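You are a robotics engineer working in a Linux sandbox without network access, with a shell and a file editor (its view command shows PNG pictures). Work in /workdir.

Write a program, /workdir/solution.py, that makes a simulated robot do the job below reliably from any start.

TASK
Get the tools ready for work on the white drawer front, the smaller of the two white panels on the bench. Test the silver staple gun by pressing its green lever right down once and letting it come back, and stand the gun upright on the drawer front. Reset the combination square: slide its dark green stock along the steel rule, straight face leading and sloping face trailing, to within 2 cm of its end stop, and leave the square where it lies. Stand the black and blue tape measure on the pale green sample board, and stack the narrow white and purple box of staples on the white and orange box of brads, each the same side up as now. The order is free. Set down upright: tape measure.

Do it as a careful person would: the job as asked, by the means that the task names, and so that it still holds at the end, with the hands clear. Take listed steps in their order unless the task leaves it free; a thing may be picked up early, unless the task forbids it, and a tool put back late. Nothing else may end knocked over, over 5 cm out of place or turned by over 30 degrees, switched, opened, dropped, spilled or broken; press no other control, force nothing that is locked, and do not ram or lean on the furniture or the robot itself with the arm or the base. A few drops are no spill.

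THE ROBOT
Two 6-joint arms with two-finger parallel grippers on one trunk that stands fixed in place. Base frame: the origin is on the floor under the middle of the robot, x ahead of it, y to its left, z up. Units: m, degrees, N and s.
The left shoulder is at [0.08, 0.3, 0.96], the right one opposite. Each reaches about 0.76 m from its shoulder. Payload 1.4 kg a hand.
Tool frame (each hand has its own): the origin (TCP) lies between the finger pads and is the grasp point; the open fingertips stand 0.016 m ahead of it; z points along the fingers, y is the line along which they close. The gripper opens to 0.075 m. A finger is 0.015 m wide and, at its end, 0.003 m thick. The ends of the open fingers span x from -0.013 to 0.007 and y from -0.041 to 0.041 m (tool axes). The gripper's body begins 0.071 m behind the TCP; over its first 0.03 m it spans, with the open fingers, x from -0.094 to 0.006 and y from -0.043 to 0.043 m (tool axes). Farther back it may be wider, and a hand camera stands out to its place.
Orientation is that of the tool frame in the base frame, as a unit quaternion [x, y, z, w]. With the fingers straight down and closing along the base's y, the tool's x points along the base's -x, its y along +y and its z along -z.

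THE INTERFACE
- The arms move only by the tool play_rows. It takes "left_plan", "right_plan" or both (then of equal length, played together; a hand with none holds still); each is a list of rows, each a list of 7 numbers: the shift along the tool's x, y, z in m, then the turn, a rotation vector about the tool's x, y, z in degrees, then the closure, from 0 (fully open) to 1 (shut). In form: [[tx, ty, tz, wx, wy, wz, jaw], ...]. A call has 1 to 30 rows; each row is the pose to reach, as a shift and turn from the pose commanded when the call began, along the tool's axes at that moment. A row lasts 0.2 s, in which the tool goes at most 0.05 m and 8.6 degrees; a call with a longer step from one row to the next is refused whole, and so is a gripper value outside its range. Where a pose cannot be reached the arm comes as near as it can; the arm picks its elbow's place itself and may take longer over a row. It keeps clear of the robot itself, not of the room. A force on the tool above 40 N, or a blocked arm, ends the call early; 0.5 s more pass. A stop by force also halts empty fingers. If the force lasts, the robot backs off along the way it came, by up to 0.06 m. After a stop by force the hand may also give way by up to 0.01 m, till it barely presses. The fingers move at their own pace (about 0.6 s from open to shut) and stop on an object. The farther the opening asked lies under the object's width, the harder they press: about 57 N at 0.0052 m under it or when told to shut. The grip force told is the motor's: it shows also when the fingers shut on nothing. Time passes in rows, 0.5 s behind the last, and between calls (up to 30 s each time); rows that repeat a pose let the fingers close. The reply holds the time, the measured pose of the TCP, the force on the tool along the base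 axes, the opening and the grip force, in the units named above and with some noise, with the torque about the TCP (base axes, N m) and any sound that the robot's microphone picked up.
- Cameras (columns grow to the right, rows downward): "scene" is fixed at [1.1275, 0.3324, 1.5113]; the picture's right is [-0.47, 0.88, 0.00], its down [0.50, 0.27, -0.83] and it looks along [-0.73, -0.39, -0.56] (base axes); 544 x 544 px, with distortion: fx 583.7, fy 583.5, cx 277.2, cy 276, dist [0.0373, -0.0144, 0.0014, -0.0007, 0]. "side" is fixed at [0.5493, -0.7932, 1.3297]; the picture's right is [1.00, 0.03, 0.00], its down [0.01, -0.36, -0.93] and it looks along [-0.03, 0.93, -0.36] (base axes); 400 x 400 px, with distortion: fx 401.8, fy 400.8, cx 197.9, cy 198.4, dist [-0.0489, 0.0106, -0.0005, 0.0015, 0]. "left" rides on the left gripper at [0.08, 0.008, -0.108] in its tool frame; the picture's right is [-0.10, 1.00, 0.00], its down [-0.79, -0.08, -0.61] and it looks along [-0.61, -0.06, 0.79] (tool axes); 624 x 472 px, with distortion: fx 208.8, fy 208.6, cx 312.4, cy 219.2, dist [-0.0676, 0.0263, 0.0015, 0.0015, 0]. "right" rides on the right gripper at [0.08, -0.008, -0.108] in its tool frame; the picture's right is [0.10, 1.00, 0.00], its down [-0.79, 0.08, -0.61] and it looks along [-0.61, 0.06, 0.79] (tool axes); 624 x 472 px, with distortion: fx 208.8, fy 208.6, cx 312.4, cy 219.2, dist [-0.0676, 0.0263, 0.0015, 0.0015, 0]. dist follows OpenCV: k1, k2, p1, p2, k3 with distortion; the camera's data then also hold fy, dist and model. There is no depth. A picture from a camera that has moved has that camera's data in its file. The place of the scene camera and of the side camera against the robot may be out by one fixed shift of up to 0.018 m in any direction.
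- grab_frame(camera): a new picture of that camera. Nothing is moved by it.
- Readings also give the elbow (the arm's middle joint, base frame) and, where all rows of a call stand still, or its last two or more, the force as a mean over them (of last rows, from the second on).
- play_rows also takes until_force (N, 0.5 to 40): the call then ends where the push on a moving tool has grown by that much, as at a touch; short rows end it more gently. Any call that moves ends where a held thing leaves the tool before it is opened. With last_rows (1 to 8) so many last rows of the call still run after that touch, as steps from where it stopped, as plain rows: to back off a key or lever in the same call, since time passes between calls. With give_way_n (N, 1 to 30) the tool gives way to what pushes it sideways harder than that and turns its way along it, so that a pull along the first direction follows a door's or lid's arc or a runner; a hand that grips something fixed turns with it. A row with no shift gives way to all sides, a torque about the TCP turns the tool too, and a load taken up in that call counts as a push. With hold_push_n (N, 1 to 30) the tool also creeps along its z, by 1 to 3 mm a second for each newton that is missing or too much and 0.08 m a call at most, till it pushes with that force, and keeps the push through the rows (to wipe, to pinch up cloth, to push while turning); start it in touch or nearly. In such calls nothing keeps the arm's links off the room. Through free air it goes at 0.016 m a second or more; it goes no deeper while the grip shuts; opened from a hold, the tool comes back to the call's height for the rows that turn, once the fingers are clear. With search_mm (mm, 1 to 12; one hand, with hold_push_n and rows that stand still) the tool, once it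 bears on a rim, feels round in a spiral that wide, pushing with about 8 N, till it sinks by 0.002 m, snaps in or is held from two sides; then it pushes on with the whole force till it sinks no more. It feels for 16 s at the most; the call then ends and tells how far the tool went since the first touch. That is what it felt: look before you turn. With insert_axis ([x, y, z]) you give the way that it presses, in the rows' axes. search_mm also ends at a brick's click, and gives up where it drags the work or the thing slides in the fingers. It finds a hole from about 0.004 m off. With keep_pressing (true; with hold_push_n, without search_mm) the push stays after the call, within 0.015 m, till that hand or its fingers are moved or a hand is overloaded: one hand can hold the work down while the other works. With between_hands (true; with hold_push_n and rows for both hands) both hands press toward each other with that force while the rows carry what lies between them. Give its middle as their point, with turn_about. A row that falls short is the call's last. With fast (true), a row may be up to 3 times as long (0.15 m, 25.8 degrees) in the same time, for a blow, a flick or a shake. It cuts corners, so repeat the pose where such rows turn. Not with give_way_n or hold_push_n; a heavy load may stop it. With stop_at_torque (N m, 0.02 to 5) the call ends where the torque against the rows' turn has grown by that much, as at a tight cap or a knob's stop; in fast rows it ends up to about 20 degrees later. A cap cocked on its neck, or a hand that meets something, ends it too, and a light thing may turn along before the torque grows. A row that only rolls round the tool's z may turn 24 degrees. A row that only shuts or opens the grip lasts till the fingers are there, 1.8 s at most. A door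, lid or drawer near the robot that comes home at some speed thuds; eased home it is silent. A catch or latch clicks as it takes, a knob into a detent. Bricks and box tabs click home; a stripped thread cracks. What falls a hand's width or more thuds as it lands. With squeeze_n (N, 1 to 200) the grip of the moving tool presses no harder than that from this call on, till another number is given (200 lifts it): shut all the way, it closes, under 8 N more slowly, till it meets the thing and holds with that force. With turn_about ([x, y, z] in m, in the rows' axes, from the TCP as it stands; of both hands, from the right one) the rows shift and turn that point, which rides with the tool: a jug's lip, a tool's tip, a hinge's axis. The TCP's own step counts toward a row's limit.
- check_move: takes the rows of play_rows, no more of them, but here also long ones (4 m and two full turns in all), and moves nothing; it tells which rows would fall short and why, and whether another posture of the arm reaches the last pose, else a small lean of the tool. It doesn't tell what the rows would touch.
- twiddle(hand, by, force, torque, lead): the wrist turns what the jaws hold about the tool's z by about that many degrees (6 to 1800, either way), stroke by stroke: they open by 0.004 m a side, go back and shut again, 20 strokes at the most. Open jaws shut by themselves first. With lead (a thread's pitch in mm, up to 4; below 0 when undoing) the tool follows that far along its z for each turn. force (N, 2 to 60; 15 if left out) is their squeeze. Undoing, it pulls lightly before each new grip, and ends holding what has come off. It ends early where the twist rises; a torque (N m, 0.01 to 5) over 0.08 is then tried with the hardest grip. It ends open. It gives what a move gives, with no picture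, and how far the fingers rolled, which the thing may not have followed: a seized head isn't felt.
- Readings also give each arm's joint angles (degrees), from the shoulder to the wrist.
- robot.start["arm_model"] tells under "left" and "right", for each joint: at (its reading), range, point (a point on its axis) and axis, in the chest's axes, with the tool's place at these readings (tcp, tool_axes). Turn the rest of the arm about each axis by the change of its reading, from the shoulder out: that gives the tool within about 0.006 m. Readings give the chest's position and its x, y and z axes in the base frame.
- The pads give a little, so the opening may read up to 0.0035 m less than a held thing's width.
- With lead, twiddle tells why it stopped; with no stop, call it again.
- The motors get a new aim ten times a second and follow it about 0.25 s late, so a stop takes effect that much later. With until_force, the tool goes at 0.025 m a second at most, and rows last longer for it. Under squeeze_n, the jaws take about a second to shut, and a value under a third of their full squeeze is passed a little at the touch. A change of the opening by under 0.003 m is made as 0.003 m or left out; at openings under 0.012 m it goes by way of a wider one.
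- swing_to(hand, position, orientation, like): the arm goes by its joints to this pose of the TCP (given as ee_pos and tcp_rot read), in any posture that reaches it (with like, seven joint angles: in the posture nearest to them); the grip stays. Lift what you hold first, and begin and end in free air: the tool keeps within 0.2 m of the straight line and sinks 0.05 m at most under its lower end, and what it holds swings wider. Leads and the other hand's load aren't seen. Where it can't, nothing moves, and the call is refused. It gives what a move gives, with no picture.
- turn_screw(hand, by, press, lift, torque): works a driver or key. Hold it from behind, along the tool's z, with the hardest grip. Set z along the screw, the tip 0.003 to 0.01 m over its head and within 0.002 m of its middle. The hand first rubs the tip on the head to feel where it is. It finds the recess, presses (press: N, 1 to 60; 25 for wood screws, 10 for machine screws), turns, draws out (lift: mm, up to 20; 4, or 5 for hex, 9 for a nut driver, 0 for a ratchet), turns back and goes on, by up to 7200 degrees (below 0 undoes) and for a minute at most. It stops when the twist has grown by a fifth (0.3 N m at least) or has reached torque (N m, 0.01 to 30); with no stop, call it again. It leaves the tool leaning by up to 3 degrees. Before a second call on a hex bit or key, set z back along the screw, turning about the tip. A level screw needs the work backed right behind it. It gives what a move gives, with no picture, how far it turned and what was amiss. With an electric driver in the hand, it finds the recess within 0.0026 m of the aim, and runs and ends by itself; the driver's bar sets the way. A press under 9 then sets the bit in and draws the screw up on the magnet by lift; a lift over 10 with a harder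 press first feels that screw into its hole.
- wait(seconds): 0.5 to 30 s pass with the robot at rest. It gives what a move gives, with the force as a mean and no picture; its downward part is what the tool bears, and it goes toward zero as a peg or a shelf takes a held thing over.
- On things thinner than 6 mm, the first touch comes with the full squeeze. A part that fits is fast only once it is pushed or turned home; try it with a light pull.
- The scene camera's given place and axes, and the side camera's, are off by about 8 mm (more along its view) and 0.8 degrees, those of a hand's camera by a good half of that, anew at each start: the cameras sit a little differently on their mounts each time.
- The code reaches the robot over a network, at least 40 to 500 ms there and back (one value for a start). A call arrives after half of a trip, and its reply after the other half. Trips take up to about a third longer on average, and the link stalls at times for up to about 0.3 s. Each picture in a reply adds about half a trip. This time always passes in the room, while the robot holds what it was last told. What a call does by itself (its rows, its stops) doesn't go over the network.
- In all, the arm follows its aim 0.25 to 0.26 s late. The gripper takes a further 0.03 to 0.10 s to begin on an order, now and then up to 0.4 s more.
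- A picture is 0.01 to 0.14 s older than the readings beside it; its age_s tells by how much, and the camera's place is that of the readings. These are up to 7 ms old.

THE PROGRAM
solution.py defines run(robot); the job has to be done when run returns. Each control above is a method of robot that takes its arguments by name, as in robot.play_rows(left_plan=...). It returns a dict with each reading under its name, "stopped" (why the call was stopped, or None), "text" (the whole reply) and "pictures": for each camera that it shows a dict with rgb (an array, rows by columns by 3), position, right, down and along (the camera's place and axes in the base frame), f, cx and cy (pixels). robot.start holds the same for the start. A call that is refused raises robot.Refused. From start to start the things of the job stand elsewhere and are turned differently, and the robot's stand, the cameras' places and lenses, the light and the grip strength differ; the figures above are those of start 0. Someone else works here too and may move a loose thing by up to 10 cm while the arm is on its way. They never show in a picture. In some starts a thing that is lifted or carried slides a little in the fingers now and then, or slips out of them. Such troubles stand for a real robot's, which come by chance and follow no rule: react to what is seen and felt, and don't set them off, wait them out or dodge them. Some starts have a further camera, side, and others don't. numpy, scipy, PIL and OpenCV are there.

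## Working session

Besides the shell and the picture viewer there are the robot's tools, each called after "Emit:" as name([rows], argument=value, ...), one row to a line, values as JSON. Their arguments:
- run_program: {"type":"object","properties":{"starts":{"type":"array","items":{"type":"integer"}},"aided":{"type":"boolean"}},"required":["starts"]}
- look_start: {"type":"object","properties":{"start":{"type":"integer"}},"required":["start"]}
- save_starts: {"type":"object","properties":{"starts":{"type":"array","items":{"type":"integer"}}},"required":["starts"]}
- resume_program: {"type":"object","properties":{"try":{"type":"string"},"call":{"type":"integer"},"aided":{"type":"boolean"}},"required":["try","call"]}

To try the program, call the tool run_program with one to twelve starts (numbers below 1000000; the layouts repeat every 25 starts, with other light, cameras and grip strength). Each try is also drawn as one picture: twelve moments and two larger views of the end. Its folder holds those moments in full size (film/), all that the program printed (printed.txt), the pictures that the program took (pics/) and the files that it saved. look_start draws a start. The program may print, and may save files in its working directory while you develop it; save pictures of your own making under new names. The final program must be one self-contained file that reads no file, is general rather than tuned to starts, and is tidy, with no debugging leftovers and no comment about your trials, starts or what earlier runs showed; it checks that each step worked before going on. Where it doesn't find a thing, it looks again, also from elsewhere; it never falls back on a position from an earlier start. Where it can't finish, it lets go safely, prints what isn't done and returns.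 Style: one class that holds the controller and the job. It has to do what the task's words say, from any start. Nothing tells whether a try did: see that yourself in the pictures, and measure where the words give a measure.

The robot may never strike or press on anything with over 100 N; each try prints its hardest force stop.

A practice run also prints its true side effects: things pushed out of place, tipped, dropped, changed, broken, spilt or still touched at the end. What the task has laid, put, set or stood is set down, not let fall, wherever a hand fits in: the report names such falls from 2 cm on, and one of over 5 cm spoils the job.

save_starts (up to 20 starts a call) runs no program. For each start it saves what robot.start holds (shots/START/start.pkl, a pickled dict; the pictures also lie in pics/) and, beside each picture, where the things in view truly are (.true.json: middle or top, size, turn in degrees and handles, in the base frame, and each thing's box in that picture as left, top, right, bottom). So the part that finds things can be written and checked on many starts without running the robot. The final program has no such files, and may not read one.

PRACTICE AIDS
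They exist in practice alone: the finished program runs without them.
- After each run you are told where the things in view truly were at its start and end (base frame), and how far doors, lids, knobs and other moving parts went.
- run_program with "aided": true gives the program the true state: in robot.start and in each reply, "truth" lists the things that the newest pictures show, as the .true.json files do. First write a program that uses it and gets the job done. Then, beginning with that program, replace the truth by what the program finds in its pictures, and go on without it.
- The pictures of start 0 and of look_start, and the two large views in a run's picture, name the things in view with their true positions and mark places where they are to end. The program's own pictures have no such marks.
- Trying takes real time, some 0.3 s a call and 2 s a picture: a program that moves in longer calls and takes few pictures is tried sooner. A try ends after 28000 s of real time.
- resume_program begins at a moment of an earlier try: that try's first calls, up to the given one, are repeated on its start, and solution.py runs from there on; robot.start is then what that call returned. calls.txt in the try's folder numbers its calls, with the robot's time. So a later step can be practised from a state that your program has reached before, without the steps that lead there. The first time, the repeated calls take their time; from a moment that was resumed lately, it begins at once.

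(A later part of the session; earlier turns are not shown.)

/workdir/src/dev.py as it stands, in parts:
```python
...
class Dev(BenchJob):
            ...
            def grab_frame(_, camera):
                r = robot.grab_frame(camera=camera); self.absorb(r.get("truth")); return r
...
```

```bash
cd /workdir && for d in 034_start157 035_start157; do echo == $d; cat runs/$d/printed.txt | cut -c1-1500; tail -5 runs/$d/calls.txt; done; ls runs/032_start157/pics | head -20; ls runs/032_start157/film
```

```text
== 034_start157
{'right_ee_pos': [0.5728, -0.2157, 0.9351], 'right_tcp_rot': [0.709, 0.673, 0.21, -0.025], 'right_wrist_force': [-3.3, -8.0, 26.4], 'right_ft_torque': [-0.12, -0.26, 0.04], 'right_width': 0.023, 'right_grip_force': 50.5, 'right_joint angles': [-1.2, 42.0, 0.0, 64.7, 57.6, 71.1, 94.4], 'right_elbow': [0.2569, -0.3039, 1.156], "right joints allow a turn about the tool's z of": [20.0, -220.0]} 
[('staple gun lever', [0.594, -0.165, 0.983], None, None, 1.9), ('staple gun', [0.595, -0.14, 0.943], -96.0, 3, None)]
39 77.9 s play_rows
40 79.4 s play_rows
41 80.8 s play_rows
42 81.7 s grab_frame
43 82.2 s grab_frame
== 035_start157
['clock: 85.8', 'right_ee_pos: [0.5689, -0.2654, 1.0789]', 'right_wrist_force: [2.8, 0.1, -5.2]', 'right_ft_torque: [-0.15, 0.08, 0.01]', 'right_width: 0.0097', 'right_grip_force: 50.5', 'right_joint angles: [-1.5, 24.8, 0.0, 61.6, 59.6, 88.5, 93.8]']
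[('staple gun lever', [0.601, -0.25, 1.031], None, None, -0.0), ('staple gun', [0.579, -0.237, 0.988], -144.0, 56, None)]
['taken']
[('staple gun lever', [0.601, -0.25, 1.031], None, None, -0.0), ('staple gun', [0.579, -0.237, 0.988], -144.0, 56, None)]
['clock: 87.7', 'right_ee_pos: [0.5689, -0.2654, 1.0789]', 'right_wrist_force: [1.8, 0.0, -5.7]', 'right_mean force: [1.53, 0.65, -5.84]', 'right_ft_torque: [-0.17, -0.01, -0.02]', 'right_width: 0.0097', 'right_grip_force: 51.5', 'right_joint angles: [-1.5, 24.8, 0.0, 61.6, 59.6, 88.5, 93.8]']
[('staple gun lever', [0.601, -0.25, 1.031], None, None, -0.0), ('staple gun', [0.579, -0.237, 0.988], -144.0, 56, None)]
40 79.4 s play_rows
41 80.8 s play_rows
42 85.8 s play_rows
43 86.2 s grab_frame
44 87.7 s wait
000_left.json
000_left.png
000_right.json
000_right.png
000_scene.json
000_scene.png
000_side.json
000_side.png
007_right.json
007_right.png
010_right.json
010_right.png
012_right.json
012_right.png
016_left.json
016_left.png
018_left.json
018_left.png
021_left.json
021_left.png
00_0s.png
01_54s.png
02_91s.png
03_148s.png
04_238s.png
05_328s.png
06_514s.png
07_669s.png
08_826s.png
09_1016s.png
10_1190s.png
11_1426s.png
```

```bash
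cd /workdir && sed -n 243,302p src/2_see.py; grep -n "press\|TEXT" runs/033_start157/notes.txt | head -30 | cut -c1-260
```

```text
        outlines = self.outlines(views, name, pose)
        if not outlines:
            return -1, 0, pose
        pose = displace(pose, self.match(outlines, pose[:3, 3], np.diag(deviations)**2, 200, (5, 3, 2, 1.5)))
        shown = sum(outline["part"] for outline in outlines) / (0.4 + 0.2 * len(views))
        agreement = self.agreement(views, name, pose) or 0
        return (agreement - 0.15) * np.sqrt(shown), agreement * min(shown, 1), pose

    def search(self, views, name, enough):
        """Looks for a thing all over the bench and takes the best find if it agrees well enough."""
        last = [self.things[name]] if name in self.things else []
        levels = {round(BENCH + 0.012 * (name == "gun"), 3), *(round(pose[2, 3], 3) for pose in last)}
        finds = [(0, 0, pose) for pose in last + sum((self.candidates(views, name, z) for z in levels), [])]
        wide = 0.012 if name == "tape" else 0.005
        for deviations, count in (([wide, wide, 0.002, 0.7, 0.7, 7], 5), ([0.004, 0.004, 0.002, 0.5, 0.5, 6], 2),
                                  ([0.002, 0.002, 0.001, 0.3, 0.3, 2], 1)):
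            finds = sorted((self.refine(views, name, pose, deviations) for _, _, pose in finds),
                           key=lambda find: -find[0])[:count]
        _, agreement, pose = finds[0]
        if agreement > enough:
            self.expect(name, self.head_first(views, pose) if name == "gun" else pose, UNKNOWN["thing"])
        return agreement > enough

    # ---------------------------------------------------------------- keeping track

    def loosen(self, name, deviations, afresh=False):
        """Makes the filter less sure of something, or lets it forget all it knew about it."""
        if afresh:
            self.spread[SLOT[name]] = self.spread[:, SLOT[name]] = 0
        self.spread[SLOT[name], SLOT[name]] += np.diag(deviations)**2

    def expect(self, name, pose, deviations=NUDGE):
        self.things[name] = pose
        self.loosen(name, deviations, afresh=True)
        self.lost.discard(name)

    def forget(self):
        for name in SLOT:
            kind = "thing" if name in SOLIDS else "arm" if name in SIDE else name.split()[-1]
            self.loosen(name, UNKNOWN[kind], afresh=True)

    def correct(self, change):
        for poses in (self.things, self.stand):
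            for name, pose in poses.items():
                poses[name] = displace(pose, change[SLOT[name]])
        for hand in SIDE:
            self.offset[hand] = self.offset[hand] + change[SLOT[hand + " joints"]]

    def camera_slopes(self, view):
        """How the camera shifts and turns with each number of the filter's state."""
        hand, eye = view["hand"], view["pose"][:3, 3]
        slopes = np.zeros((len(self.spread), 6))
        slopes[SLOT[hand]] = np.eye(6)
        slopes[SLOT[hand]][3:, :3] = np.radians(np.cross(np.eye(3), eye - self.stand[hand][:3, 3]))
        moves = self.jacobian(hand, view["joints"])
        sway = np.cross(moves[:, 3:], eye - self.forward(hand, view["joints"])[:3, 3])
        slopes[SLOT[hand + " joints"]] = np.c_[np.radians(moves[:, :3] + sway), moves[:, 3:]]
        return slopes

    def in_view(self, view):
7:  67.1   press r z 102.5 F [ 0.   0.4 -8. ] err [-1.   0.6  1.1] defl [-0.  -2.3 -1.9 -2.9 -0.3 -0.1] Fz 7.1 w 0.023 [0.579, -0.15, 0.942] -90.0 t1 2.5
8:  69.0   press r z 94.7 F [  0.   1. -12.] err [-2.1  2.   0.2] defl [-0.3 -3.5 -2.9 -4.2  0.1 -0.2] Fz 10.0 w 0.023 [0.579, -0.15, 0.942] -90.0 t1 5.6
9:  71.0   press r z 86.5 F [  0.    2.1 -16. ] err [-3.2  2.4 -0.2] defl [-0.8 -5.1 -3.5 -5.8  1.5  0.2] Fz 14.0 w 0.023 [0.579, -0.15, 0.942] -90.0 t1 9.1
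10:  72.6   press r z 80.7 F [  0.    3.2 -19. ] err [-3.5  2.6  0.2] defl [-1.2 -6.2 -4.1 -7.   2.6  0.2] Fz 17.7 w 0.023 [0.579, -0.149, 0.942] -90.0 t1 11.5
11:  74.3   press r z 74.8 F [  0.    4.2 -21.5] err [-3.6  3.3 -0.8] defl [-1.5 -7.1 -4.3 -8.2  3.4  0.7] Fz 19.1 w 0.023 [0.579, -0.149, 0.942] -90.0 t0 13.3
12:  75.7   press r z 71.3 F [  0.   5. -23.] err [-4.2  3.9 -0.5] defl [-1.7 -7.3 -5.4 -8.   3.7  0.7] Fz 20.9 w 0.023 [0.58, -0.149, 0.942] -90.0 t0 14.5
13:  77.2   press r z 69.1 F [  0.    5.6 -24. ] err [-4.1  4.2 -0.2] defl [-1.9 -7.5 -5.9 -8.2  4.4  0.7] Fz 21.2 w 0.023 [0.58, -0.149, 0.942] -91.0 t0 15.5
14:  78.7   press r z 67.3 F [  0.    6.1 -25. ] err [-4.3  4.5  0.2] defl [-2.1 -8.1 -5.8 -8.8  4.7  1. ] Fz 22.3 w 0.023 [0.58, -0.148, 0.942] -91.0 t0 16.3
15:  80.2   press r z 64.6 F [  0.    6.6 -26. ] err [-4.5  5.  -0.6] defl [-2.2 -8.  -6.7 -8.6  5.   1. ] Fz 22.9 w 0.023 [0.58, -0.148, 0.942] -91.0 t0 16.7
16:  81.6 TEXT ['heard: thud']
17:  81.6   press r z 60.1 F [  0.    7.3 -27. ] err [-4.8  5.4 -2.5] defl [-2.4 -8.4 -6.6 -9.2  5.2  1.1] Fz 24.5 w 0.023 [0.58, -0.148, 0.942] -91.0 t0 17.3
18:  83.3   press r z 58.3 F [  0.    8.3 -28. ] err [-4.7  5.6  0.2] defl [-2.7 -9.2 -7.3 -9.1  5.3  1.1] Fz 26.4 w 0.023 [0.58, -0.147, 0.942] -91.0 t0 17.8
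```

```bash
cd /workdir && cat > dev/probe2.py <<'EOF'
def run(robot):
    def show(tag, s):
        print(tag, "stopped:", s.get("stopped"))
        print([l for l in s["text"].splitlines() if not l.startswith(("left", "chest", "right_elbow", "right joints allow"))])
        print([(t["name"], t["centre"], t.get("yaw"), t.get("tilt"), t.get("now")) for t in s.get("truth") or [] if "gun" in t["name"]])
    show("start", robot.start)
    show("wait", robot.wait(seconds=0.5))
    show("grab", robot.grab_frame(camera="scene"))
    robot.grab_frame(camera="right")
    show("wait", robot.wait(seconds=1.5))
    show("grab", robot.grab_frame(camera="scene"))
EOF
cp dev/probe2.py solution.py
```

```text
(no output)
```

Emit:
resume_program(try="032_start157", call=41, aided=true)

```text
start 157: the program ran to its end; ended at 87 s after 5 calls; force stops 0; side effects: stapler lever is still touched; picture: runs/036_start157/film.png
truly, at the start (base frame, m): staple gun lever middle [0.58, -0.175, 0.985], turned to -0.0 degrees (shut 0.0, open 18.0); staple gun middle [0.58, -0.15, 0.942], turned -90.0 degrees; drawer front middle [0.748, -0.012, 0.889], turned 91.0 degrees; tape measure middle [0.466, -0.075, 0.913], turned 85.0 degrees; painted sample board middle [0.58, -0.185, 0.886], turned -90.0 degrees; square stock middle [0.609, 0.091, 0.888], slid to 0.08 (shut 0.0, open 0.18); staple box middle [0.512, 0.029, 0.892], turned 105.0 degrees; brad box middle [0.48, -0.21, 0.895], turned -90.0 degrees; combination square middle [0.57, 0.08, 0.881], turned -90.0 degrees; lamp lead connector middle [0.725, -0.345, 0.884], turned -90.0 degrees; lamp lead middle [0.73, -0.405, 0.883]; lamp lead splice middle [0.73, -0.48, 0.883], turned -90.0 degrees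; lamp lead middle [0.73, -0.555, 0.883]; impact driver battery middle [0.83, -0.38, 0.905], turned 10.0 degrees
truly, at the end (base frame, m): staple gun lever middle [0.595, -0.164, 0.983], turned to 1.8 degrees (shut 0.0, open 18.0); staple gun middle [0.595, -0.139, 0.943], turned -96.0 degrees; drawer front middle [0.748, -0.012, 0.889], turned 91.0 degrees; tape measure middle [0.466, -0.075, 0.913], turned 85.0 degrees; painted sample board middle [0.58, -0.184, 0.886], turned -90.0 degrees; square stock middle [0.609, 0.091, 0.888], slid to 0.08 (shut 0.0, open 0.18); staple box middle [0.512, 0.029, 0.892], turned 105.0 degrees; brad box middle [0.48, -0.21, 0.895], turned -90.0 degrees; lamp lead connector middle [0.725, -0.345, 0.884], turned -90.0 degrees; lamp lead middle [0.73, -0.405, 0.883]; impact driver middle [0.821, -0.382, 1.023], turned 10.0 degrees; impact driver direction switch middle [0.794, -0.386, 1.122], turned to -24.0 degrees (shut -24.0, open 24.0); impact driver battery left release key middle [0.852, -0.337, 0.906], turned to -0.0 degrees (shut 0.0, open 8.0); impact driver battery middle [0.83, -0.38, 0.905], turned 10.0 degrees; impact driver trigger middle [0.859, -0.375, 1.04], slid to -0.0 (shut 0.0, open 0.008); combination square middle [0.57, 0.08, 0.881], turned -90.0 degrees
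truly, parts that move: staple gun lever turns from 0 (shut) to 18 (open) degrees: -0 at the start, -0 to 18 on the way, 1.8 at the end; square stock slides from 0 (shut) to 180 (open) mm: 80 at the start, 80 to 80 on the way, 80 at the end; impact driver battery left release key turns from 0 (shut) to 8 (open) degrees: -0 at the start, -0 to -0 on the way, -0 at the end; impact driver direction switch turns from -24 (shut) to 24 (open) degrees: -24 at the start, -24 to -24 on the way, -24 at the end; impact driver trigger slides from 0 (shut) to 8 (open) mm: -0 at the start, -0 to -0 on the way, -0 at the end
start stopped: None
['clock: 80.8', 'right_ee_pos: [0.5728, -0.2157, 0.9351]', 'right_tcp_rot: [0.709, 0.673, 0.21, -0.025]', 'right_wrist_force: [-3.3, -8.0, 26.4]', 'right_ft_torque: [-0.12, -0.26, 0.04]', 'right_width: 0.023', 'right_grip_force: 50.5', 'right_joint angles: [-1.2, 42.0, 0.0, 64.7, 57.6, 71.1, 94.4]']
[('staple gun lever', [0.58, -0.168, 0.965], None, None, 18.0), ('staple gun', [0.58, -0.147, 0.942], -91.0, 0, None)]
wait stopped: None
['clock: 82.7', 'right_ee_pos: [0.5874, -0.2166, 0.979]', 'right_tcp_rot: [0.693, 0.668, 0.273, 0.0]', 'right_wrist_force: [-9.2, -1.5, 4.5]', 'right_mean force: [-8.05, -1.97, 4.68]', 'right_ft_torque: [0.04, -0.1, 0.05]', 'right_width: 0.0234', 'right_grip_force: 51.0', 'right_joint angles: [-2.2, 38.7, 0.0, 63.7, 54.4, 67.8, 94.5]']
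[('staple gun lever', [0.594, -0.165, 0.983], None, None, 1.9), ('staple gun', [0.595, -0.14, 0.943], -96.0, 3, None)]
grab stopped: None
['taken']
[('staple gun lever', [0.594, -0.165, 0.983], None, None, 1.8), ('staple gun', [0.595, -0.14, 0.943], -96.0, 3, None)]
wait stopped: None
['clock: 86.1', 'right_ee_pos: [0.5875, -0.2164, 0.979]', 'right_tcp_rot: [0.692, 0.668, 0.273, 0.001]', 'right_wrist_force: [-8.0, -2.7, 4.8]', 'right_mean force: [-7.76, -1.61, 4.82]', 'right_ft_torque: [0.07, -0.11, 0.04]', 'right_width: 0.0234', 'right_grip_force: 51.3', 'right_joint angles: [-2.1, 38.8, 0.0, 63.6, 54.4, 67.8, 94.5]']
[('staple gun lever', [0.594, -0.165, 0.983], None, None, 1.8), ('staple gun', [0.595, -0.14, 0.943], -96.0, 3, None)]
grab stopped: None
['taken']
[('staple gun lever', [0.594, -0.165, 0.983], None, None, 1.8), ('staple gun', [0.595, -0.14, 0.943], -96.0, 3, None)]
```

Emit:
resume_program(try="032_start157", call=40, aided=true)

```text
start 157: the program ran to its end; ended at 85 s after 5 calls; force stops 0; side effects: stapler lever is still touched; picture: runs/037_start157/film.png
truly, at the start (base frame, m): staple gun lever middle [0.58, -0.175, 0.985], turned to -0.0 degrees (shut 0.0, open 18.0); staple gun middle [0.58, -0.15, 0.942], turned -90.0 degrees; drawer front middle [0.748, -0.012, 0.889], turned 91.0 degrees; tape measure middle [0.466, -0.075, 0.913], turned 85.0 degrees; painted sample board middle [0.58, -0.185, 0.886], turned -90.0 degrees; square stock middle [0.609, 0.091, 0.888], slid to 0.08 (shut 0.0, open 0.18); staple box middle [0.512, 0.029, 0.892], turned 105.0 degrees; brad box middle [0.48, -0.21, 0.895], turned -90.0 degrees; combination square middle [0.57, 0.08, 0.881], turned -90.0 degrees;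 lamp lead connector middle [0.725, -0.345, 0.884], turned -90.0 degrees; lamp lead middle [0.73, -0.405, 0.883]; lamp lead splice middle [0.73, -0.48, 0.883], turned -90.0 degrees; lamp lead middle [0.73, -0.555, 0.883]; impact driver battery middle [0.83, -0.38, 0.905], turned 10.0 degrees
truly, at the end (base frame, m): staple gun lever middle [0.58, -0.168, 0.965], turned to 17.5 degrees (shut 0.0, open 18.0); staple gun middle [0.58, -0.146, 0.942], turned -91.0 degrees; drawer front middle [0.748, -0.012, 0.889], turned 91.0 degrees; tape measure middle [0.466, -0.075, 0.913], turned 85.0 degrees; painted sample board middle [0.58, -0.183, 0.886], turned -90.0 degrees; square stock middle [0.609, 0.091, 0.888], slid to 0.08 (shut 0.0, open 0.18); staple box middle [0.512, 0.029, 0.892], turned 105.0 degrees; brad box middle [0.48, -0.21, 0.895], turned -90.0 degrees; lamp lead connector middle [0.725, -0.345, 0.884], turned -90.0 degrees; lamp lead middle [0.73, -0.405, 0.883]; impact driver middle [0.821, -0.382, 1.023], turned 10.0 degrees; impact driver battery left release key middle [0.852, -0.337, 0.906], turned to -0.0 degrees (shut 0.0, open 8.0); impact driver battery middle [0.83, -0.38, 0.905], turned 10.0 degrees; lamp lead splice middle [0.73, -0.48, 0.883], turned -90.0 degrees; combination square middle [0.57, 0.08, 0.881], turned -90.0 degrees; impact driver direction switch middle [0.794, -0.386, 1.122], turned to -24.0 degrees (shut -24.0, open 24.0)
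truly, parts that move: staple gun lever turns from 0 (shut) to 18 (open) degrees: -0 at the start, -0 to 17.8 on the way, 17.5 at the end; square stock slides from 0 (shut) to 180 (open) mm: 80 at the start, 80 to 80 on the way, 80 at the end; impact driver direction switch turns from -24 (shut) to 24 (open) degrees: -24 at the start, -24 to -24 on the way, -24 at the end; impact driver battery left release key turns from 0 (shut) to 8 (open) degrees: -0 at the start, -0 to -0 on the way, -0 at the end
start stopped: None
['clock: 79.4', 'right_ee_pos: [0.5727, -0.2167, 0.9367]', 'right_tcp_rot: [0.712, 0.674, 0.197, -0.014]', 'right_wrist_force: [-1.0, -7.2, 25.2]', 'right_ft_torque: [-0.18, -0.15, 0.07]', 'right_width: 0.023', 'right_grip_force: 50.5', 'right_joint angles: [-0.8, 42.0, 0.0, 63.5, 58.9, 73.2, 94.6]', 'heard: thud']
[('staple gun lever', [0.58, -0.169, 0.965], None, None, 17.8), ('staple gun', [0.58, -0.147, 0.942], -91.0, 0, None)]
wait stopped: None
['clock: 80.7', 'right_ee_pos: [0.5727, -0.2164, 0.9368]', 'right_tcp_rot: [0.712, 0.674, 0.198, -0.015]', 'right_wrist_force: [-2.3, -5.8, 25.1]', 'right_mean force: [-2.25, -6.94, 24.63]', 'right_ft_torque: [-0.15, -0.17, 0.04]', 'right_width: 0.023', 'right_grip_force: 50.9', 'right_joint angles: [-0.8, 42.0, 0.0, 63.5, 58.9, 73.1, 94.6]']
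[('staple gun lever', [0.58, -0.169, 0.965], None, None, 17.7), ('staple gun', [0.58, -0.147, 0.942], -91.0, 0, None)]
grab stopped: None
['taken']
[('staple gun lever', [0.58, -0.169, 0.965], None, None, 17.7), ('staple gun', [0.58, -0.147, 0.942], -91.0, 0, None)]
wait stopped: None
['clock: 84.1', 'right_ee_pos: [0.5726, -0.2156, 0.9371]', 'right_tcp_rot: [0.711, 0.674, 0.199, -0.017]', 'right_wrist_force: [-2.1, -6.9, 25.2]', 'right_mean force: [-1.94, -7.17, 24.62]', 'right_ft_torque: [-0.15, -0.17, 0.01]', 'right_width: 0.023', 'right_grip_force: 51.4', 'right_joint angles: [-0.8, 42.1, 0.0, 63.5, 58.9, 72.8, 94.6]']
[('staple gun lever', [0.58, -0.168, 0.965], None, None, 17.5), ('staple gun', [0.58, -0.146, 0.942], -91.0, 0, None)]
grab stopped: None
['taken']
[('staple gun lever', [0.58, -0.168, 0.965], None, None, 17.5), ('staple gun', [0.58, -0.146, 0.942], -91.0, 0, None)]
```

```bash
cd /workdir && cp backup/final_032.py solution.py; ls runs | tail -3
```

```text
035_start157
036_start157
037_start157
```

```bash
cd /workdir && for d in runs/029_* runs/033_start157; do echo == $d; awk '/ test_gun/{f=1} /stand_gun/{f=0} f' $d/notes.txt | grep "press\|TEXT" | tail -6 | sed -e 's/press r //' -e 's/\[0\.[56][0-9]*, -0\.[0-9]*, 0\.9[0-9]*\]//' | cut -c1-170; done
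```

```text
== runs/029_start121
  66.8   z 75.5 F [  0.    4.8 -23. ] err [-5.4  1.7 -0.5] defl [-1.7 -6.8 -5.  -3.8  3.8  0.5] Fz 22.0 w 0.0222  -90.0 t1 14.6
  68.3   z 72.9 F [  0.    5.4 -24. ] err [-5.5  2.6 -0.6] defl [-1.8 -7.4 -4.7 -4.5  4.1  0.8] Fz 22.5 w 0.0222  -90.0 t1 15.6
  69.7   z 70.6 F [  0.   6. -25.] err [-5.9  3.  -0.3] defl [-2.  -7.7 -5.  -4.6  4.6  0.8] Fz 23.9 w 0.0222  -90.0 t1 16.6
  71.2 TEXT ['heard: thud']
  71.2   z 68.3 F [  0.    6.6 -26. ] err [-6.   3.5 -0.3] defl [-2.2 -7.9 -5.2 -4.8  5.2  0.9] Fz 25.0 w 0.0222  -91.0 t1 17.5
  72.8   z 65.1 F [  0.    7.2 -27. ] err [-6.2  4.  -1.2] defl [-2.3 -8.  -5.6 -4.9  5.5  1. ] Fz 25.5 w 0.0222  -91.0 t1 18.0
== runs/029_start122
  55.7   z 80.7 F [ -0.    4.7 -23. ] err [-4.9  0.3 -0.4] defl [-1.8 -7.  -5.  -4.9  3.4  0.2] Fz 23.2 w 0.0221  -91.0 t0 14.3
  57.0   z 78.5 F [ -0.    5.2 -24. ] err [-5.2  0.7 -0.2] defl [-1.9 -7.4 -5.1 -5.1  3.6  0.4] Fz 22.4 w 0.0221  -91.0 t0 15.2
  58.2   z 75.8 F [ -0.    5.7 -25. ] err [-5.4  1.  -0.7] defl [-2.2 -7.8 -4.9 -5.8  4.5  0.4] Fz 23.5 w 0.0221  -91.0 t0 16.5
  59.4 TEXT ['heard: thud']
  59.4   z 73.1 F [ -0.    6.4 -26. ] err [-5.8  1.5 -0.7] defl [-2.3 -8.2 -5.2 -5.9  4.5  0.6] Fz 25.8 w 0.0221  -91.0 t0 17.2
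  60.6   z 67.8 F [ -0.   7. -27.] err [-6.1  1.8 -3.3] defl [-2.4 -8.2 -5.5 -6.   4.6  0.8] Fz 24.7 w 0.0221  -91.0 t0 18.0
== runs/029_start123
  53.7   z 77.0 F [ -0.    4.9 -23. ] err [-5.2  0.4 -0.9] defl [-2.  -7.1 -4.2 -4.1  4.   0.4] Fz 23.0 w 0.0223  -90.0 t0 15.2
  55.0   z 74.7 F [ -0.    5.5 -24. ] err [-5.3  0.5 -0.2] defl [-2.1 -7.2 -4.9 -3.8  4.3  0.5] Fz 22.4 w 0.022  -91.0 t0 16.2
  56.2   z 72.9 F [ -0.    6.1 -25. ] err [-5.3  1.5  0.2] defl [-2.2 -7.6 -5.1 -4.   4.8  0.6] Fz 23.9 w 0.022  -91.0 t0 17.0
  57.5 TEXT ['heard: thud']
  57.5   z 71.1 F [ -0.    6.6 -26. ] err [-5.6  1.7  0.2] defl [-2.4 -8.  -5.3 -4.1  5.2  0.7] Fz 26.5 w 0.022  -91.0 t0 17.6
  58.8   z 66.5 F [ -0.    7.1 -27. ] err [-5.8  1.9 -2.7] defl [-2.6 -8.1 -5.4 -4.4  5.8  0.7] Fz 24.0 w 0.022  -91.0 t0 18.0
== runs/029_start124
  52.4   z 81.3 F [ -0.    4.2 -21.5] err [-4.6  1.2 -0.3] defl [-1.6 -6.5 -4.7 -3.   3.8  0.1] Fz 20.5 w 0.022  -91.0 t1 13.5
  53.6   z 77.1 F [ -0.    4.9 -23. ] err [-5.3  1.9 -1.3] defl [-1.8 -7.1 -4.9 -3.1  4.5  0.2] Fz 23.5 w 0.022  -91.0 t1 15.1
  54.8   z 72.8 F [ -0.    5.6 -24. ] err [-5.3  2.5 -2.2] defl [-2.1 -7.6 -5.1 -3.2  5.4  0.3] Fz 22.7 w 0.022  -91.0 t0 16.8
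  56.2 TEXT ['heard: thud']
  56.2   z 69.4 F [ -0.    6.4 -25. ] err [-5.5  3.1 -1.4] defl [-2.4 -8.3 -5.1 -3.4  6.   0.4] Fz 26.2 w 0.022  -91.0 t0 18.0
  57.4   z 65.3 F [ -0.    7.2 -26. ] err [-5.5  3.  -2.1] defl [-2.5 -8.5 -5.5 -3.3  6.1  0.5] Fz 26.0 w 0.022  -91.0 t0 18.0
== runs/029_start125
  53.9   z 75.3 F [  0.   5. -23.] err [-5.5  2.1 -0.5] defl [-1.8 -7.3 -4.4 -5.6  3.6  0.5] Fz 21.8 w 0.0223  -90.0 t1 15.2
  55.1   z 73.3 F [  0.    5.5 -24. ] err [-5.5  2.3 -0. ] defl [-1.9 -7.5 -5.  -5.5  3.8  0.8] Fz 24.4 w 0.0223  -90.0 t1 16.0
  56.4   z 70.8 F [  0.    6.1 -25. ] err [-5.6  2.8 -0.4] defl [-2.1 -7.6 -5.3 -5.7  4.4  0.7] Fz 23.7 w 0.0223  -90.0 t1 17.0
  57.6 TEXT ['heard: thud']
  57.6   z 68.5 F [  0.    6.7 -26. ] err [-5.7  3.5 -0.3] defl [-2.2 -7.9 -5.6 -5.9  4.7  1. ] Fz 25.3 w 0.0223  -90.0 t1 17.8
  58.8   z 64.7 F [  0.    7.3 -27. ] err [-6.2  3.6 -1.8] defl [-2.3 -8.1 -5.8 -6.1  5.   1. ] Fz 25.6 w 0.0223  -90.0 t1 18.0
== runs/029_start127
  62.6   z 70.8 F [ -0.   6. -25.] err [-6.1  2.8 -0.4] defl [-2.  -7.6 -5.1 -5.4  4.9  0.8] Fz 23.7 w 0.0226  -91.0 t1 17.1
  63.8   z 68.0 F [ -0.    6.6 -26. ] err [-6.5  3.4 -0.7] defl [-2.1 -8.  -5.3 -5.5  5.2  1. ] Fz 25.3 w 0.0223  -91.0 t1 18.0
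  65.0   z 64.7 F [ -0.    7.3 -27. ] err [-6.9  3.6 -1.4] defl [-2.2 -8.4 -5.8 -5.4  5.1  1. ] Fz 25.2 w 0.0223  -91.0 t1 18.0
  66.2   z 63.6 F [ -0.    8.1 -28. ] err [-6.3  3.3  0.9] defl [-2.9 -9.3 -5.8 -5.9  6.8  0.9] Fz 27.5 w 0.0226  -91.0 t0 18.0
  67.5   z 63.3 F [ -0.    8.6 -29. ] err [-6.3  3.5  1.7] defl [-3.1 -9.3 -6.4 -5.9  7.5  0.8] Fz 28.2 w 0.0226  -91.0 t0 18.0
  68.7   z 63.2 F [ -0.1   8.9 -30. ] err [-6.4  3.8  1.9] defl [-3.2 -9.5 -6.6 -6.1  7.7  0.9] Fz 30.7 w 0.0226  -91.0 t0 18.0
== runs/029_start131
  53.3   z 75.9 F [ -0.    4.7 -23. ] err [-4.8  1.  -0.4] defl [-1.8 -7.1 -4.5 -4.6  3.8  0.4] Fz 20.9 w 0.0223  -90.0 t0 14.7
  54.6   z 74.3 F [ -0.    5.2 -24. ] err [-5.2  1.2  0.3] defl [-1.9 -7.6 -4.7 -4.7  4.   0.5] Fz 22.9 w 0.0223  -90.0 t0 15.4
  55.9   z 71.8 F [ -0.    5.7 -25. ] err [-5.3  1.9 -0.5] defl [-2.1 -7.8 -4.8 -5.   4.9  0.6] Fz 22.6 w 0.0223  -90.0 t0 16.4
  57.2 TEXT ['heard: thud']
  57.2   z 69.4 F [ -0.    6.3 -26. ] err [-5.3  2.4 -0.4] defl [-2.3 -8.2 -5.  -5.2  5.3  0.7] Fz 26.4 w 0.0223  -90.0 t0 17.4
  58.5   z 64.1 F [ -0.    6.9 -27. ] err [-5.9  2.8 -3.3] defl [-2.4 -8.4 -5.2 -5.3  5.4  0.8] Fz 25.0 w 0.0223  -90.0 t0 18.0
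== runs/029_start134
  66.4   z 75.8 F [ -0.1   4.8 -23. ] err [-4.8 -0.  -0.2] defl [-1.9 -7.  -5.5 -5.2  3.2  0.6] Fz 22.1 w 0.0226  -90.0 t0 15.0
  68.0   z 73.6 F [ -0.1   5.4 -24. ] err [-5.3  0.1 -0.2] defl [-2.1 -7.8 -4.8 -6.2  3.7  0.8] Fz 22.9 w 0.0227  -90.0 t0 16.0
  69.6   z 70.3 F [ -0.1   5.9 -25. ] err [-5.3  0.8 -1.3] defl [-2.2 -7.7 -5.7 -6.   4.   0.8] Fz 24.4 w 0.0227  -91.0 t0 16.7
  71.2 TEXT ['heard: thud']
  71.2   z 65.8 F [ -0.1   6.6 -26. ] err [-5.7  1.2 -2.5] defl [-2.4 -7.9 -5.8 -6.2  4.4  1. ] Fz 25.5 w 0.0227  -91.0 t0 17.8
  73.2   z 63.7 F [ -0.1   7.6 -27. ] err [-5.6  1.1 -0.1] defl [-2.7 -8.4 -6.2 -6.4  4.8  0.9] Fz 27.1 w 0.0227  -91.0 t0 18.0
== runs/029_start139
  54.1   z 69.5 F [ -0.   6. -25.] err [-4.5  2.2 -1. ] defl [-2.2 -7.3 -5.7 -4.4  4.8  0.9] Fz 23.8 w 0.0224  -90.0 t1 17.4
  55.3   z 66.2 F [ -0.    6.7 -26. ] err [-5.2  2.6 -1.3] defl [-2.2 -8.4 -4.8 -5.4  4.9  1.2] Fz 26.0 w 0.0224  -90.0 t1 18.0
  56.5   z 63.7 F [ -0.    7.5 -27. ] err [-5.3  2.4 -0.5] defl [-2.4 -8.8 -5.7 -5.   5.   1.2] Fz 27.7 w 0.0224  -90.0 t1 18.0
  57.7   z 63.1 F [ -0.    8.1 -28. ] err [-4.9  2.6  1.5] defl [-2.8 -9.3 -6.2 -4.9  6.   1.2] Fz 28.5 w 0.0224  -90.0 t0 18.0
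  58.9   z 62.7 F [ -0.1   8.5 -29. ] err [-5.1  3.2  1.5] defl [-2.9 -9.7 -6.1 -5.5  6.4  1.2] Fz 29.6 w 0.0224  -90.0 t0 18.0
  60.1   z 62.7 F [ -0.1   8.9 -30. ] err [-5.3  3.7  2. ] defl [-3.  -9.7 -6.  -5.9  6.8  1.4] Fz 30.3 w 0.0224  -90.0 t0 18.0
== runs/029_start140
  69.3   z 82.2 F [ -0.    4.  -21.5] err [-4.3  1.1 -0.1] defl [-1.6 -6.5 -4.4 -3.2  4.   0.2] Fz 19.2 w 0.0222  -90.0 t1 13.1
  70.7   z 77.4 F [ -0.    4.7 -23. ] err [-5.4  1.8 -1.9] defl [-1.8 -7.2 -4.3 -3.6  4.7  0.3] Fz 21.7 w 0.0222  -90.0 t1 14.5
  72.2   z 72.9 F [ -0.1   5.4 -24. ] err [-5.4  2.5 -2.4] defl [-2.2 -7.7 -4.6 -3.5  5.7  0.4] Fz 23.9 w 0.0222  -90.0 t1 16.5
  73.8 TEXT ['heard: thud']
  73.8   z 68.6 F [ -0.1   6.3 -25. ] err [-5.1  3.  -2.3] defl [-2.4 -8.  -5.3 -3.2  6.3  0.5] Fz 25.2 w 0.022  -91.0 t1 18.0
  75.4   z 65.2 F [ -0.1   7.2 -26. ] err [-5.5  2.9 -1.4] defl [-2.6 -8.8 -5.  -3.7  6.5  0.7] Fz 27.4 w 0.0222  -91.0 t0 18.0
== runs/029_start141
  51.5   z 77.3 F [ -0.1   4.3 -21.5] err [-5.4  0.7  0.4] defl [-1.6 -6.9 -4.4 -5.1  2.8  0.6] Fz 21.5 w 0.0226  -90.0 t1 14.2
  52.7   z 74.1 F [ -0.1   4.9 -23. ] err [-5.7  1.3 -0.1] defl [-1.8 -7.  -5.2 -5.   3.5  0.6] Fz 21.5 w 0.0226  -90.0 t0 15.4
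  53.9   z 71.2 F [ -0.1   5.4 -24. ] err [-5.9  1.7 -0.9] defl [-2.1 -7.4 -5.  -5.7  4.3  0.7] Fz 23.1 w 0.0226  -90.0 t0 16.6
  55.0 TEXT ['heard: thud']
  55.0   z 69.0 F [ -0.1   6.  -25. ] err [-6.   2.5 -0.2] defl [-2.2 -7.9 -5.3 -5.9  4.7  0.9] Fz 25.4 w 0.0226  -91.0 t0 17.6
  56.2   z 63.9 F [ -0.1   6.6 -26. ] err [-6.3  2.6 -3.1] defl [-2.4 -7.8 -5.9 -5.7  5.   0.9] Fz 23.9 w 0.0226  -91.0 t0 17.9
== runs/029_start143
  57.4   z 76.1 F [ -0.    4.9 -23. ] err [-5.2  0.4  0.2] defl [-1.8 -7.  -4.6 -3.1  3.5  0.4] Fz 21.1 w 0.0221  -90.0 t1 14.5
  58.7   z 73.9 F [ -0.    5.4 -24. ] err [-5.1  0.8 -0.2] defl [-2.  -6.8 -5.4 -2.8  4.2  0.4] Fz 20.8 w 0.0221  -90.0 t0 15.4
  59.9   z 71.4 F [ -0.    5.9 -25. ] err [-5.   1.6 -0.5] defl [-2.1 -7.2 -5.5 -3.   4.8  0.6] Fz 22.5 w 0.0221  -91.0 t0 16.5
  61.2 TEXT ['heard: thud']
  61.2   z 68.5 F [ -0.    6.6 -26. ] err [-5.5  2.2 -0.9] defl [-2.4 -7.7 -5.3 -3.5  5.6  0.6] Fz 23.9 w 0.0221  -91.0 t0 17.8
  62.4   z 64.8 F [ -0.    7.3 -27. ] err [-5.6  2.6 -1.6] defl [-2.3 -8.1 -5.8 -3.3  5.3  0.9] Fz 26.7 w 0.0221  -91.0 t0 18.0
== runs/033_start157
  77.2   z 69.1 F [  0.    5.6 -24. ] err [-4.1  4.2 -0.2] defl [-1.9 -7.5 -5.9 -8.2  4.4  0.7] Fz 21.2 w 0.023  -91.0 t0 15.5
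  78.7   z 67.3 F [  0.    6.1 -25. ] err [-4.3  4.5  0.2] defl [-2.1 -8.1 -5.8 -8.8  4.7  1. ] Fz 22.3 w 0.023  -91.0 t0 16.3
  80.2   z 64.6 F [  0.    6.6 -26. ] err [-4.5  5.  -0.6] defl [-2.2 -8.  -6.7 -8.6  5.   1. ] Fz 22.9 w 0.023  -91.0 t0 16.7
  81.6 TEXT ['heard: thud']
  81.6   z 60.1 F [  0.    7.3 -27. ] err [-4.8  5.4 -2.5] defl [-2.4 -8.4 -6.6 -9.2  5.2  1.1] Fz 24.5 w 0.023  -91.0 t0 17.3
  83.3   z 58.3 F [  0.    8.3 -28. ] err [-4.7  5.6  0.2] defl [-2.7 -9.2 -7.3 -9.1  5.3  1.1] Fz 26.4 w 0.023  -91.0 t0 17.8
```

```bash
cd /workdir && grep -n "SLID\|FAILED\|transfer\|JUMP\|HALT" runs/033_start157/notes.txt | cut -c1-220; cat runs/033_start157/printed.txt; wc -l runs/032_start157/calls.txt; awk '{print $1,$2,$4}' runs/032_start157/calls.txt | sed -n '180,420p' | awk '{printf "%s:%s:%s ", $1,$2,substr($3,1,1)} END{print ""}' | fold -w 220
```

```text
The tools are ready.
742 runs/032_start157/calls.txt
180:336.8:p 181:337.2:g 182:339.5:p 183:339.8:g 184:341.9:p 185:342.2:g 186:345.5:p 187:350.8:p 188:351.1:g 189:353.4:p 190:353.8:g 191:355.9:p 192:356.2:g 193:360.0:p 194:362.7:p 195:363.1:g 196:365.3:p 197:365.6:g 198:
367.6:p 199:368.0:g 200:371.8:p 201:376.4:p 202:376.8:g 203:379.0:p 204:379.3:g 205:381.4:p 206:381.7:g 207:384.7:p 208:386.8:p 209:387.2:g 210:389.4:p 211:389.7:g 212:391.8:p 213:392.1:g 214:395.2:p 215:401.3:p 216:401.
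6:g 217:403.9:p 218:404.2:g 219:406.2:p 220:406.6:g 221:409.8:p 222:412.1:p 223:412.4:g 224:414.6:p 225:415.0:g 226:417.1:p 227:417.4:g 228:420.7:p 229:426.2:p 230:426.6:g 231:428.8:p 232:429.2:g 233:431.2:p 234:431.5:g 
235:435.4:p 236:438.0:p 237:438.4:g 238:440.6:p 239:441.0:g 240:443.0:p 241:443.4:g 242:447.2:p 243:451.9:p 244:452.3:g 245:454.5:p 246:454.9:g 247:456.9:p 248:457.3:g 249:460.3:p 250:462.4:p 251:462.7:g 252:465.0:p 253:
465.3:g 254:467.4:p 255:467.7:g 256:470.8:p 257:476.8:p 258:477.1:g 259:479.4:p 260:479.8:g 261:481.8:p 262:482.2:g 263:485.4:p 264:487.7:p 265:488.0:g 266:490.2:p 267:490.6:g 268:492.6:p 269:493.0:g 270:496.2:p 271:501.
6:p 272:502.0:g 273:504.2:p 274:504.6:g 275:506.6:p 276:507.0:g 277:510.8:p 278:513.5:p 279:513.8:g 280:516.1:p 281:516.4:g 282:518.5:p 283:518.8:g 284:522.7:p 285:527.4:p 286:527.7:g 287:530.0:p 288:530.3:g 289:532.4:p 
290:532.7:g 291:535.8:p 292:537.9:p 293:538.3:g 294:540.5:p 295:540.9:g 296:542.9:p 297:543.4:g 298:546.5:p 299:554.7:p 300:555.0:g 301:557.4:p 302:557.7:g 303:560.0:p 304:560.3:g 305:562.1:p 306:565.5:p 307:567.4:p 308:
569.1:p 309:570.7:p 310:571.0:g 311:574.4:p 312:574.7:g 313:576.4:p 314:579.9:p 315:583.3:p 316:585.0:p 317:586.6:p 318:588.1:p 319:590.8:p 320:593.5:p 321:597.3:p 322:601.6:p 323:601.9:g 324:604.0:p 325:604.4:g 326:606.
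7:p 327:610.2:p 328:610.5:g 329:612.3:p 330:615.7:p 331:617.6:p 332:619.2:p 333:622.1:p 334:622.5:g 335:626.4:p 336:628.1:p 337:629.7:p 338:631.4:p 339:633.0:p 340:634.9:p 341:637.6:p 342:642.0:p 343:644.3:p 344:644.6:g 
345:646.8:p 346:647.2:g 347:649.2:p 348:649.6:g 349:652.8:p 350:655.1:p 351:655.5:g 352:657.9:p 353:658.2:g 354:660.2:p 355:660.6:g 356:663.9:p 357:669.1:p 358:669.5:g 359:671.7:p 360:672.1:g 361:674.2:p 362:674.5:g 363:
678.4:p 364:681.0:p 365:681.4:g 366:683.7:p 367:684.1:g 368:686.1:p 369:686.5:g 370:690.3:p 371:695.1:p 372:695.4:g 373:697.7:p 374:698.0:g 375:700.1:p 376:700.5:g 377:703.6:p 378:705.7:p 379:706.0:g 380:708.3:p 381:708.
7:g 382:710.7:p 383:711.0:g 384:714.2:p 385:721.1:p 386:721.5:g 387:723.8:p 388:724.1:g 389:726.5:p 390:729.9:p 391:730.2:g 392:732.0:p 393:735.4:p 394:738.9:p 395:740.8:p 396:742.5:p 397:744.2:p 398:744.5:g 399:747.0:p 
400:747.4:g 401:749.1:p 402:750.8:p 403:752.7:p 404:754.4:p 405:755.8:p 406:758.1:p 407:761.0:p 408:764.9:p 409:770.5:p 410:770.8:g 411:772.9:p 412:773.3:g 413:775.6:p 414:779.1:p 415:779.4:g 416:781.7:p 417:783.4:p 418:
786.3:p 419:786.6:g 420:790.4:p 
```

View /workdir/runs/032_start157/film.png

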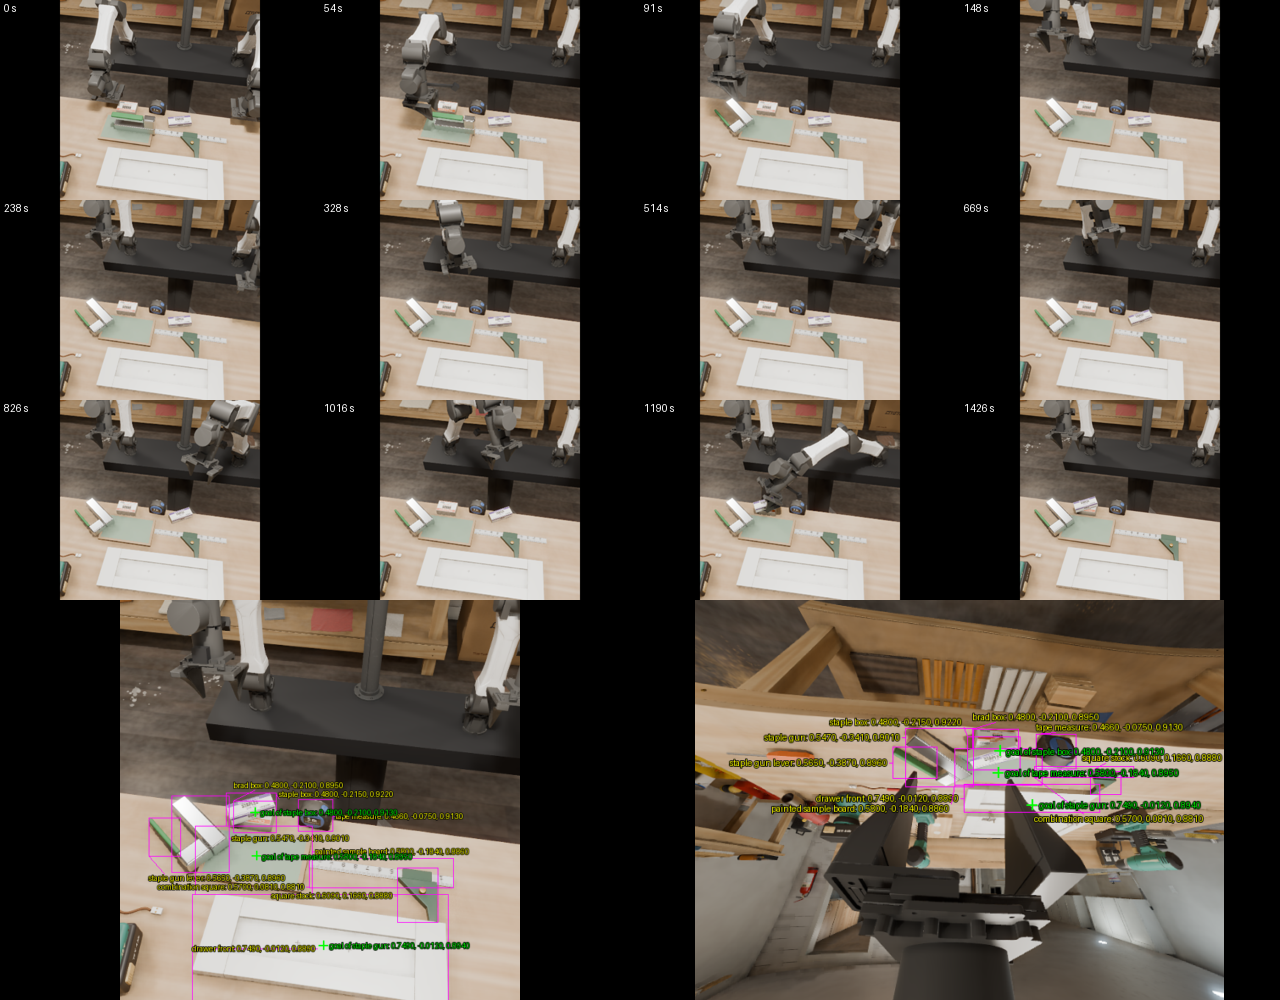

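```bash
cd /workdir && cat > dev/probe3.py <<'EOF'
def run(robot):
    s = robot.start
    print([l for l in s["text"].splitlines() if l.startswith(("clock", "left_ee", "left_width", "left_tcp", "left_grip"))])
    r = robot.grab_frame(camera="left")
    print([(t["name"], t["centre"], t.get("yaw"), t.get("tilt")) for t in r.get("truth") or [] if "staple box" in t["name"]])
EOF
cp dev/probe3.py solution.py; ls runs/032_start157/pics | awk -F_ '$1>295 && $1<420' | grep png | tr '\n' ' '
python3 - <<'EOF'
import cv2, numpy as np
d='/workdir/runs/032_start157/pics/'
ims=[cv2.imread(d+f'{n}_left.png') for n in (304,310,312,328,334,398)]
ims=[cv2.resize(i[60:360,130:500],None,fx=1.4,fy=1.4) for i in ims]
cv2.imwrite('/workdir/view/st157.png',np.vstack([np.hstack(ims[:3]),np.hstack(ims[3:])]))
EOF
```

```text
297_left.png 300_right.png 302_right.png 304_right.png 308_left.png 310_left.png 312_left.png 315_right.png 317_right.png 319_right.png 323_left.png 325_left.png 327_left.png 330_right.png 332_right.png 334_right.png 337_left.png 339_left.png 342_left.png 345_left.png 347_left.png 349_left.png 356_left.png 358_left.png 370_left.png 372_left.png 375_left.png 381_left.png 392_right.png 394_right.png 396_right.png 399_left.png 401_left.png 403_left.png 407_right.png 409_right.png 411_right.png 414_left.png 416_left.png 418_left.png [ WARN:0@0.009] global loadsave.cpp:275 findDecoder imread_('/workdir/runs/032_start157/pics/304_left.png'): can't open/read file: check file path/integrity
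[ WARN:0@0.033] global loadsave.cpp:275 findDecoder imread_('/workdir/runs/032_start157/pics/328_left.png'): can't open/read file: check file path/integrity
[ WARN:0@0.033] global loadsave.cpp:275 findDecoder imread_('/workdir/runs/032_start157/pics/334_left.png'): can't open/read file: check file path/integrity
[ WARN:0@0.033] global loadsave.cpp:275 findDecoder imread_('/workdir/runs/032_start157/pics/398_left.png'): can't open/read file: check file path/integrity
Traceback (most recent call last):
  File "<stdin>", line 4, in <module>
TypeError: 'NoneType' object is not subscriptable
```

View /workdir/view/st157.png

```text
The path /workdir/view/st157.png does not exist. Please provide a valid path.
```

Emit:
resume_program(try="032_start157", call=333, aided=true)

```text
start 157: the program ran to its end; ended at 623 s after 1 calls; force stops 0; side effects: stapler tipped; staple box is still touched; picture: runs/038_start157/film.png
truly, at the start (base frame, m): staple gun lever middle [0.58, -0.175, 0.985], turned to -0.0 degrees (shut 0.0, open 18.0); staple gun middle [0.58, -0.15, 0.942], turned -90.0 degrees; drawer front middle [0.748, -0.012, 0.889], turned 91.0 degrees; tape measure middle [0.466, -0.075, 0.913], turned 85.0 degrees; painted sample board middle [0.58, -0.185, 0.886], turned -90.0 degrees; square stock middle [0.609, 0.091, 0.888], slid to 0.08 (shut 0.0, open 0.18); staple box middle [0.512, 0.029, 0.892], turned 105.0 degrees; brad box middle [0.48, -0.21, 0.895], turned -90.0 degrees; combination square middle [0.57, 0.08, 0.881], turned -90.0 degrees; lamp lead connector middle [0.725, -0.345, 0.884], turned -90.0 degrees; lamp lead middle [0.73, -0.405, 0.883]; lamp lead splice middle [0.73, -0.48, 0.883], turned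 -90.0 degrees; lamp lead middle [0.73, -0.555, 0.883]; impact driver battery middle [0.83, -0.38, 0.905], turned 10.0 degrees
truly, at the end (base frame, m): staple gun lever middle [0.565, -0.387, 0.896], turned to -0.0 degrees (shut 0.0, open 18.0); staple gun middle [0.547, -0.341, 0.901], turned -129.0 degrees; drawer front middle [0.748, -0.012, 0.889], turned 91.0 degrees; tape measure middle [0.466, -0.075, 0.913], turned 85.0 degrees; painted sample board middle [0.58, -0.184, 0.886], turned -90.0 degrees; square stock middle [0.609, 0.091, 0.888], slid to 0.08 (shut 0.0, open 0.18); staple box middle [0.493, 0.028, 0.982], turned 121.0 degrees; brad box middle [0.48, -0.21, 0.895], turned -90.0 degrees; combination square middle [0.57, 0.08, 0.881], turned -90.0 degrees
truly, parts that move: staple gun lever turns from 0 (shut) to 18 (open) degrees: -0 at the start, -0 to 18 on the way, -0 at the end; square stock slides from 0 (shut) to 180 (open) mm: 80 at the start, 80 to 80 on the way, 80 at the end; impact driver battery left release key turns from 0 (shut) to 8 (open) degrees: -0 at the start, -0 to -0 on the way, -0 at the end; impact driver direction switch turns from -24 (shut) to 24 (open) degrees: -24 at the start, -24 to -24 on the way, -24 at the end; impact driver trigger slides from 0 (shut) to 8 (open) mm: -0 at the start, -0 to -0 on the way, -0 at the end; third hinge screw slides from 0 (shut) to 12 (open) mm: 0 at the start, 0 to 0 on the way, 0 at the end
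['clock: 622.1', 'left_ee_pos: [0.4908, 0.0329, 0.9902]', 'left_tcp_rot: [0.451, 0.769, -0.203, 0.405]', 'left_width: 0.0394', 'left_grip_force: 50.9']
[('staple box', [0.493, 0.028, 0.982], 121.0, 1)]
```

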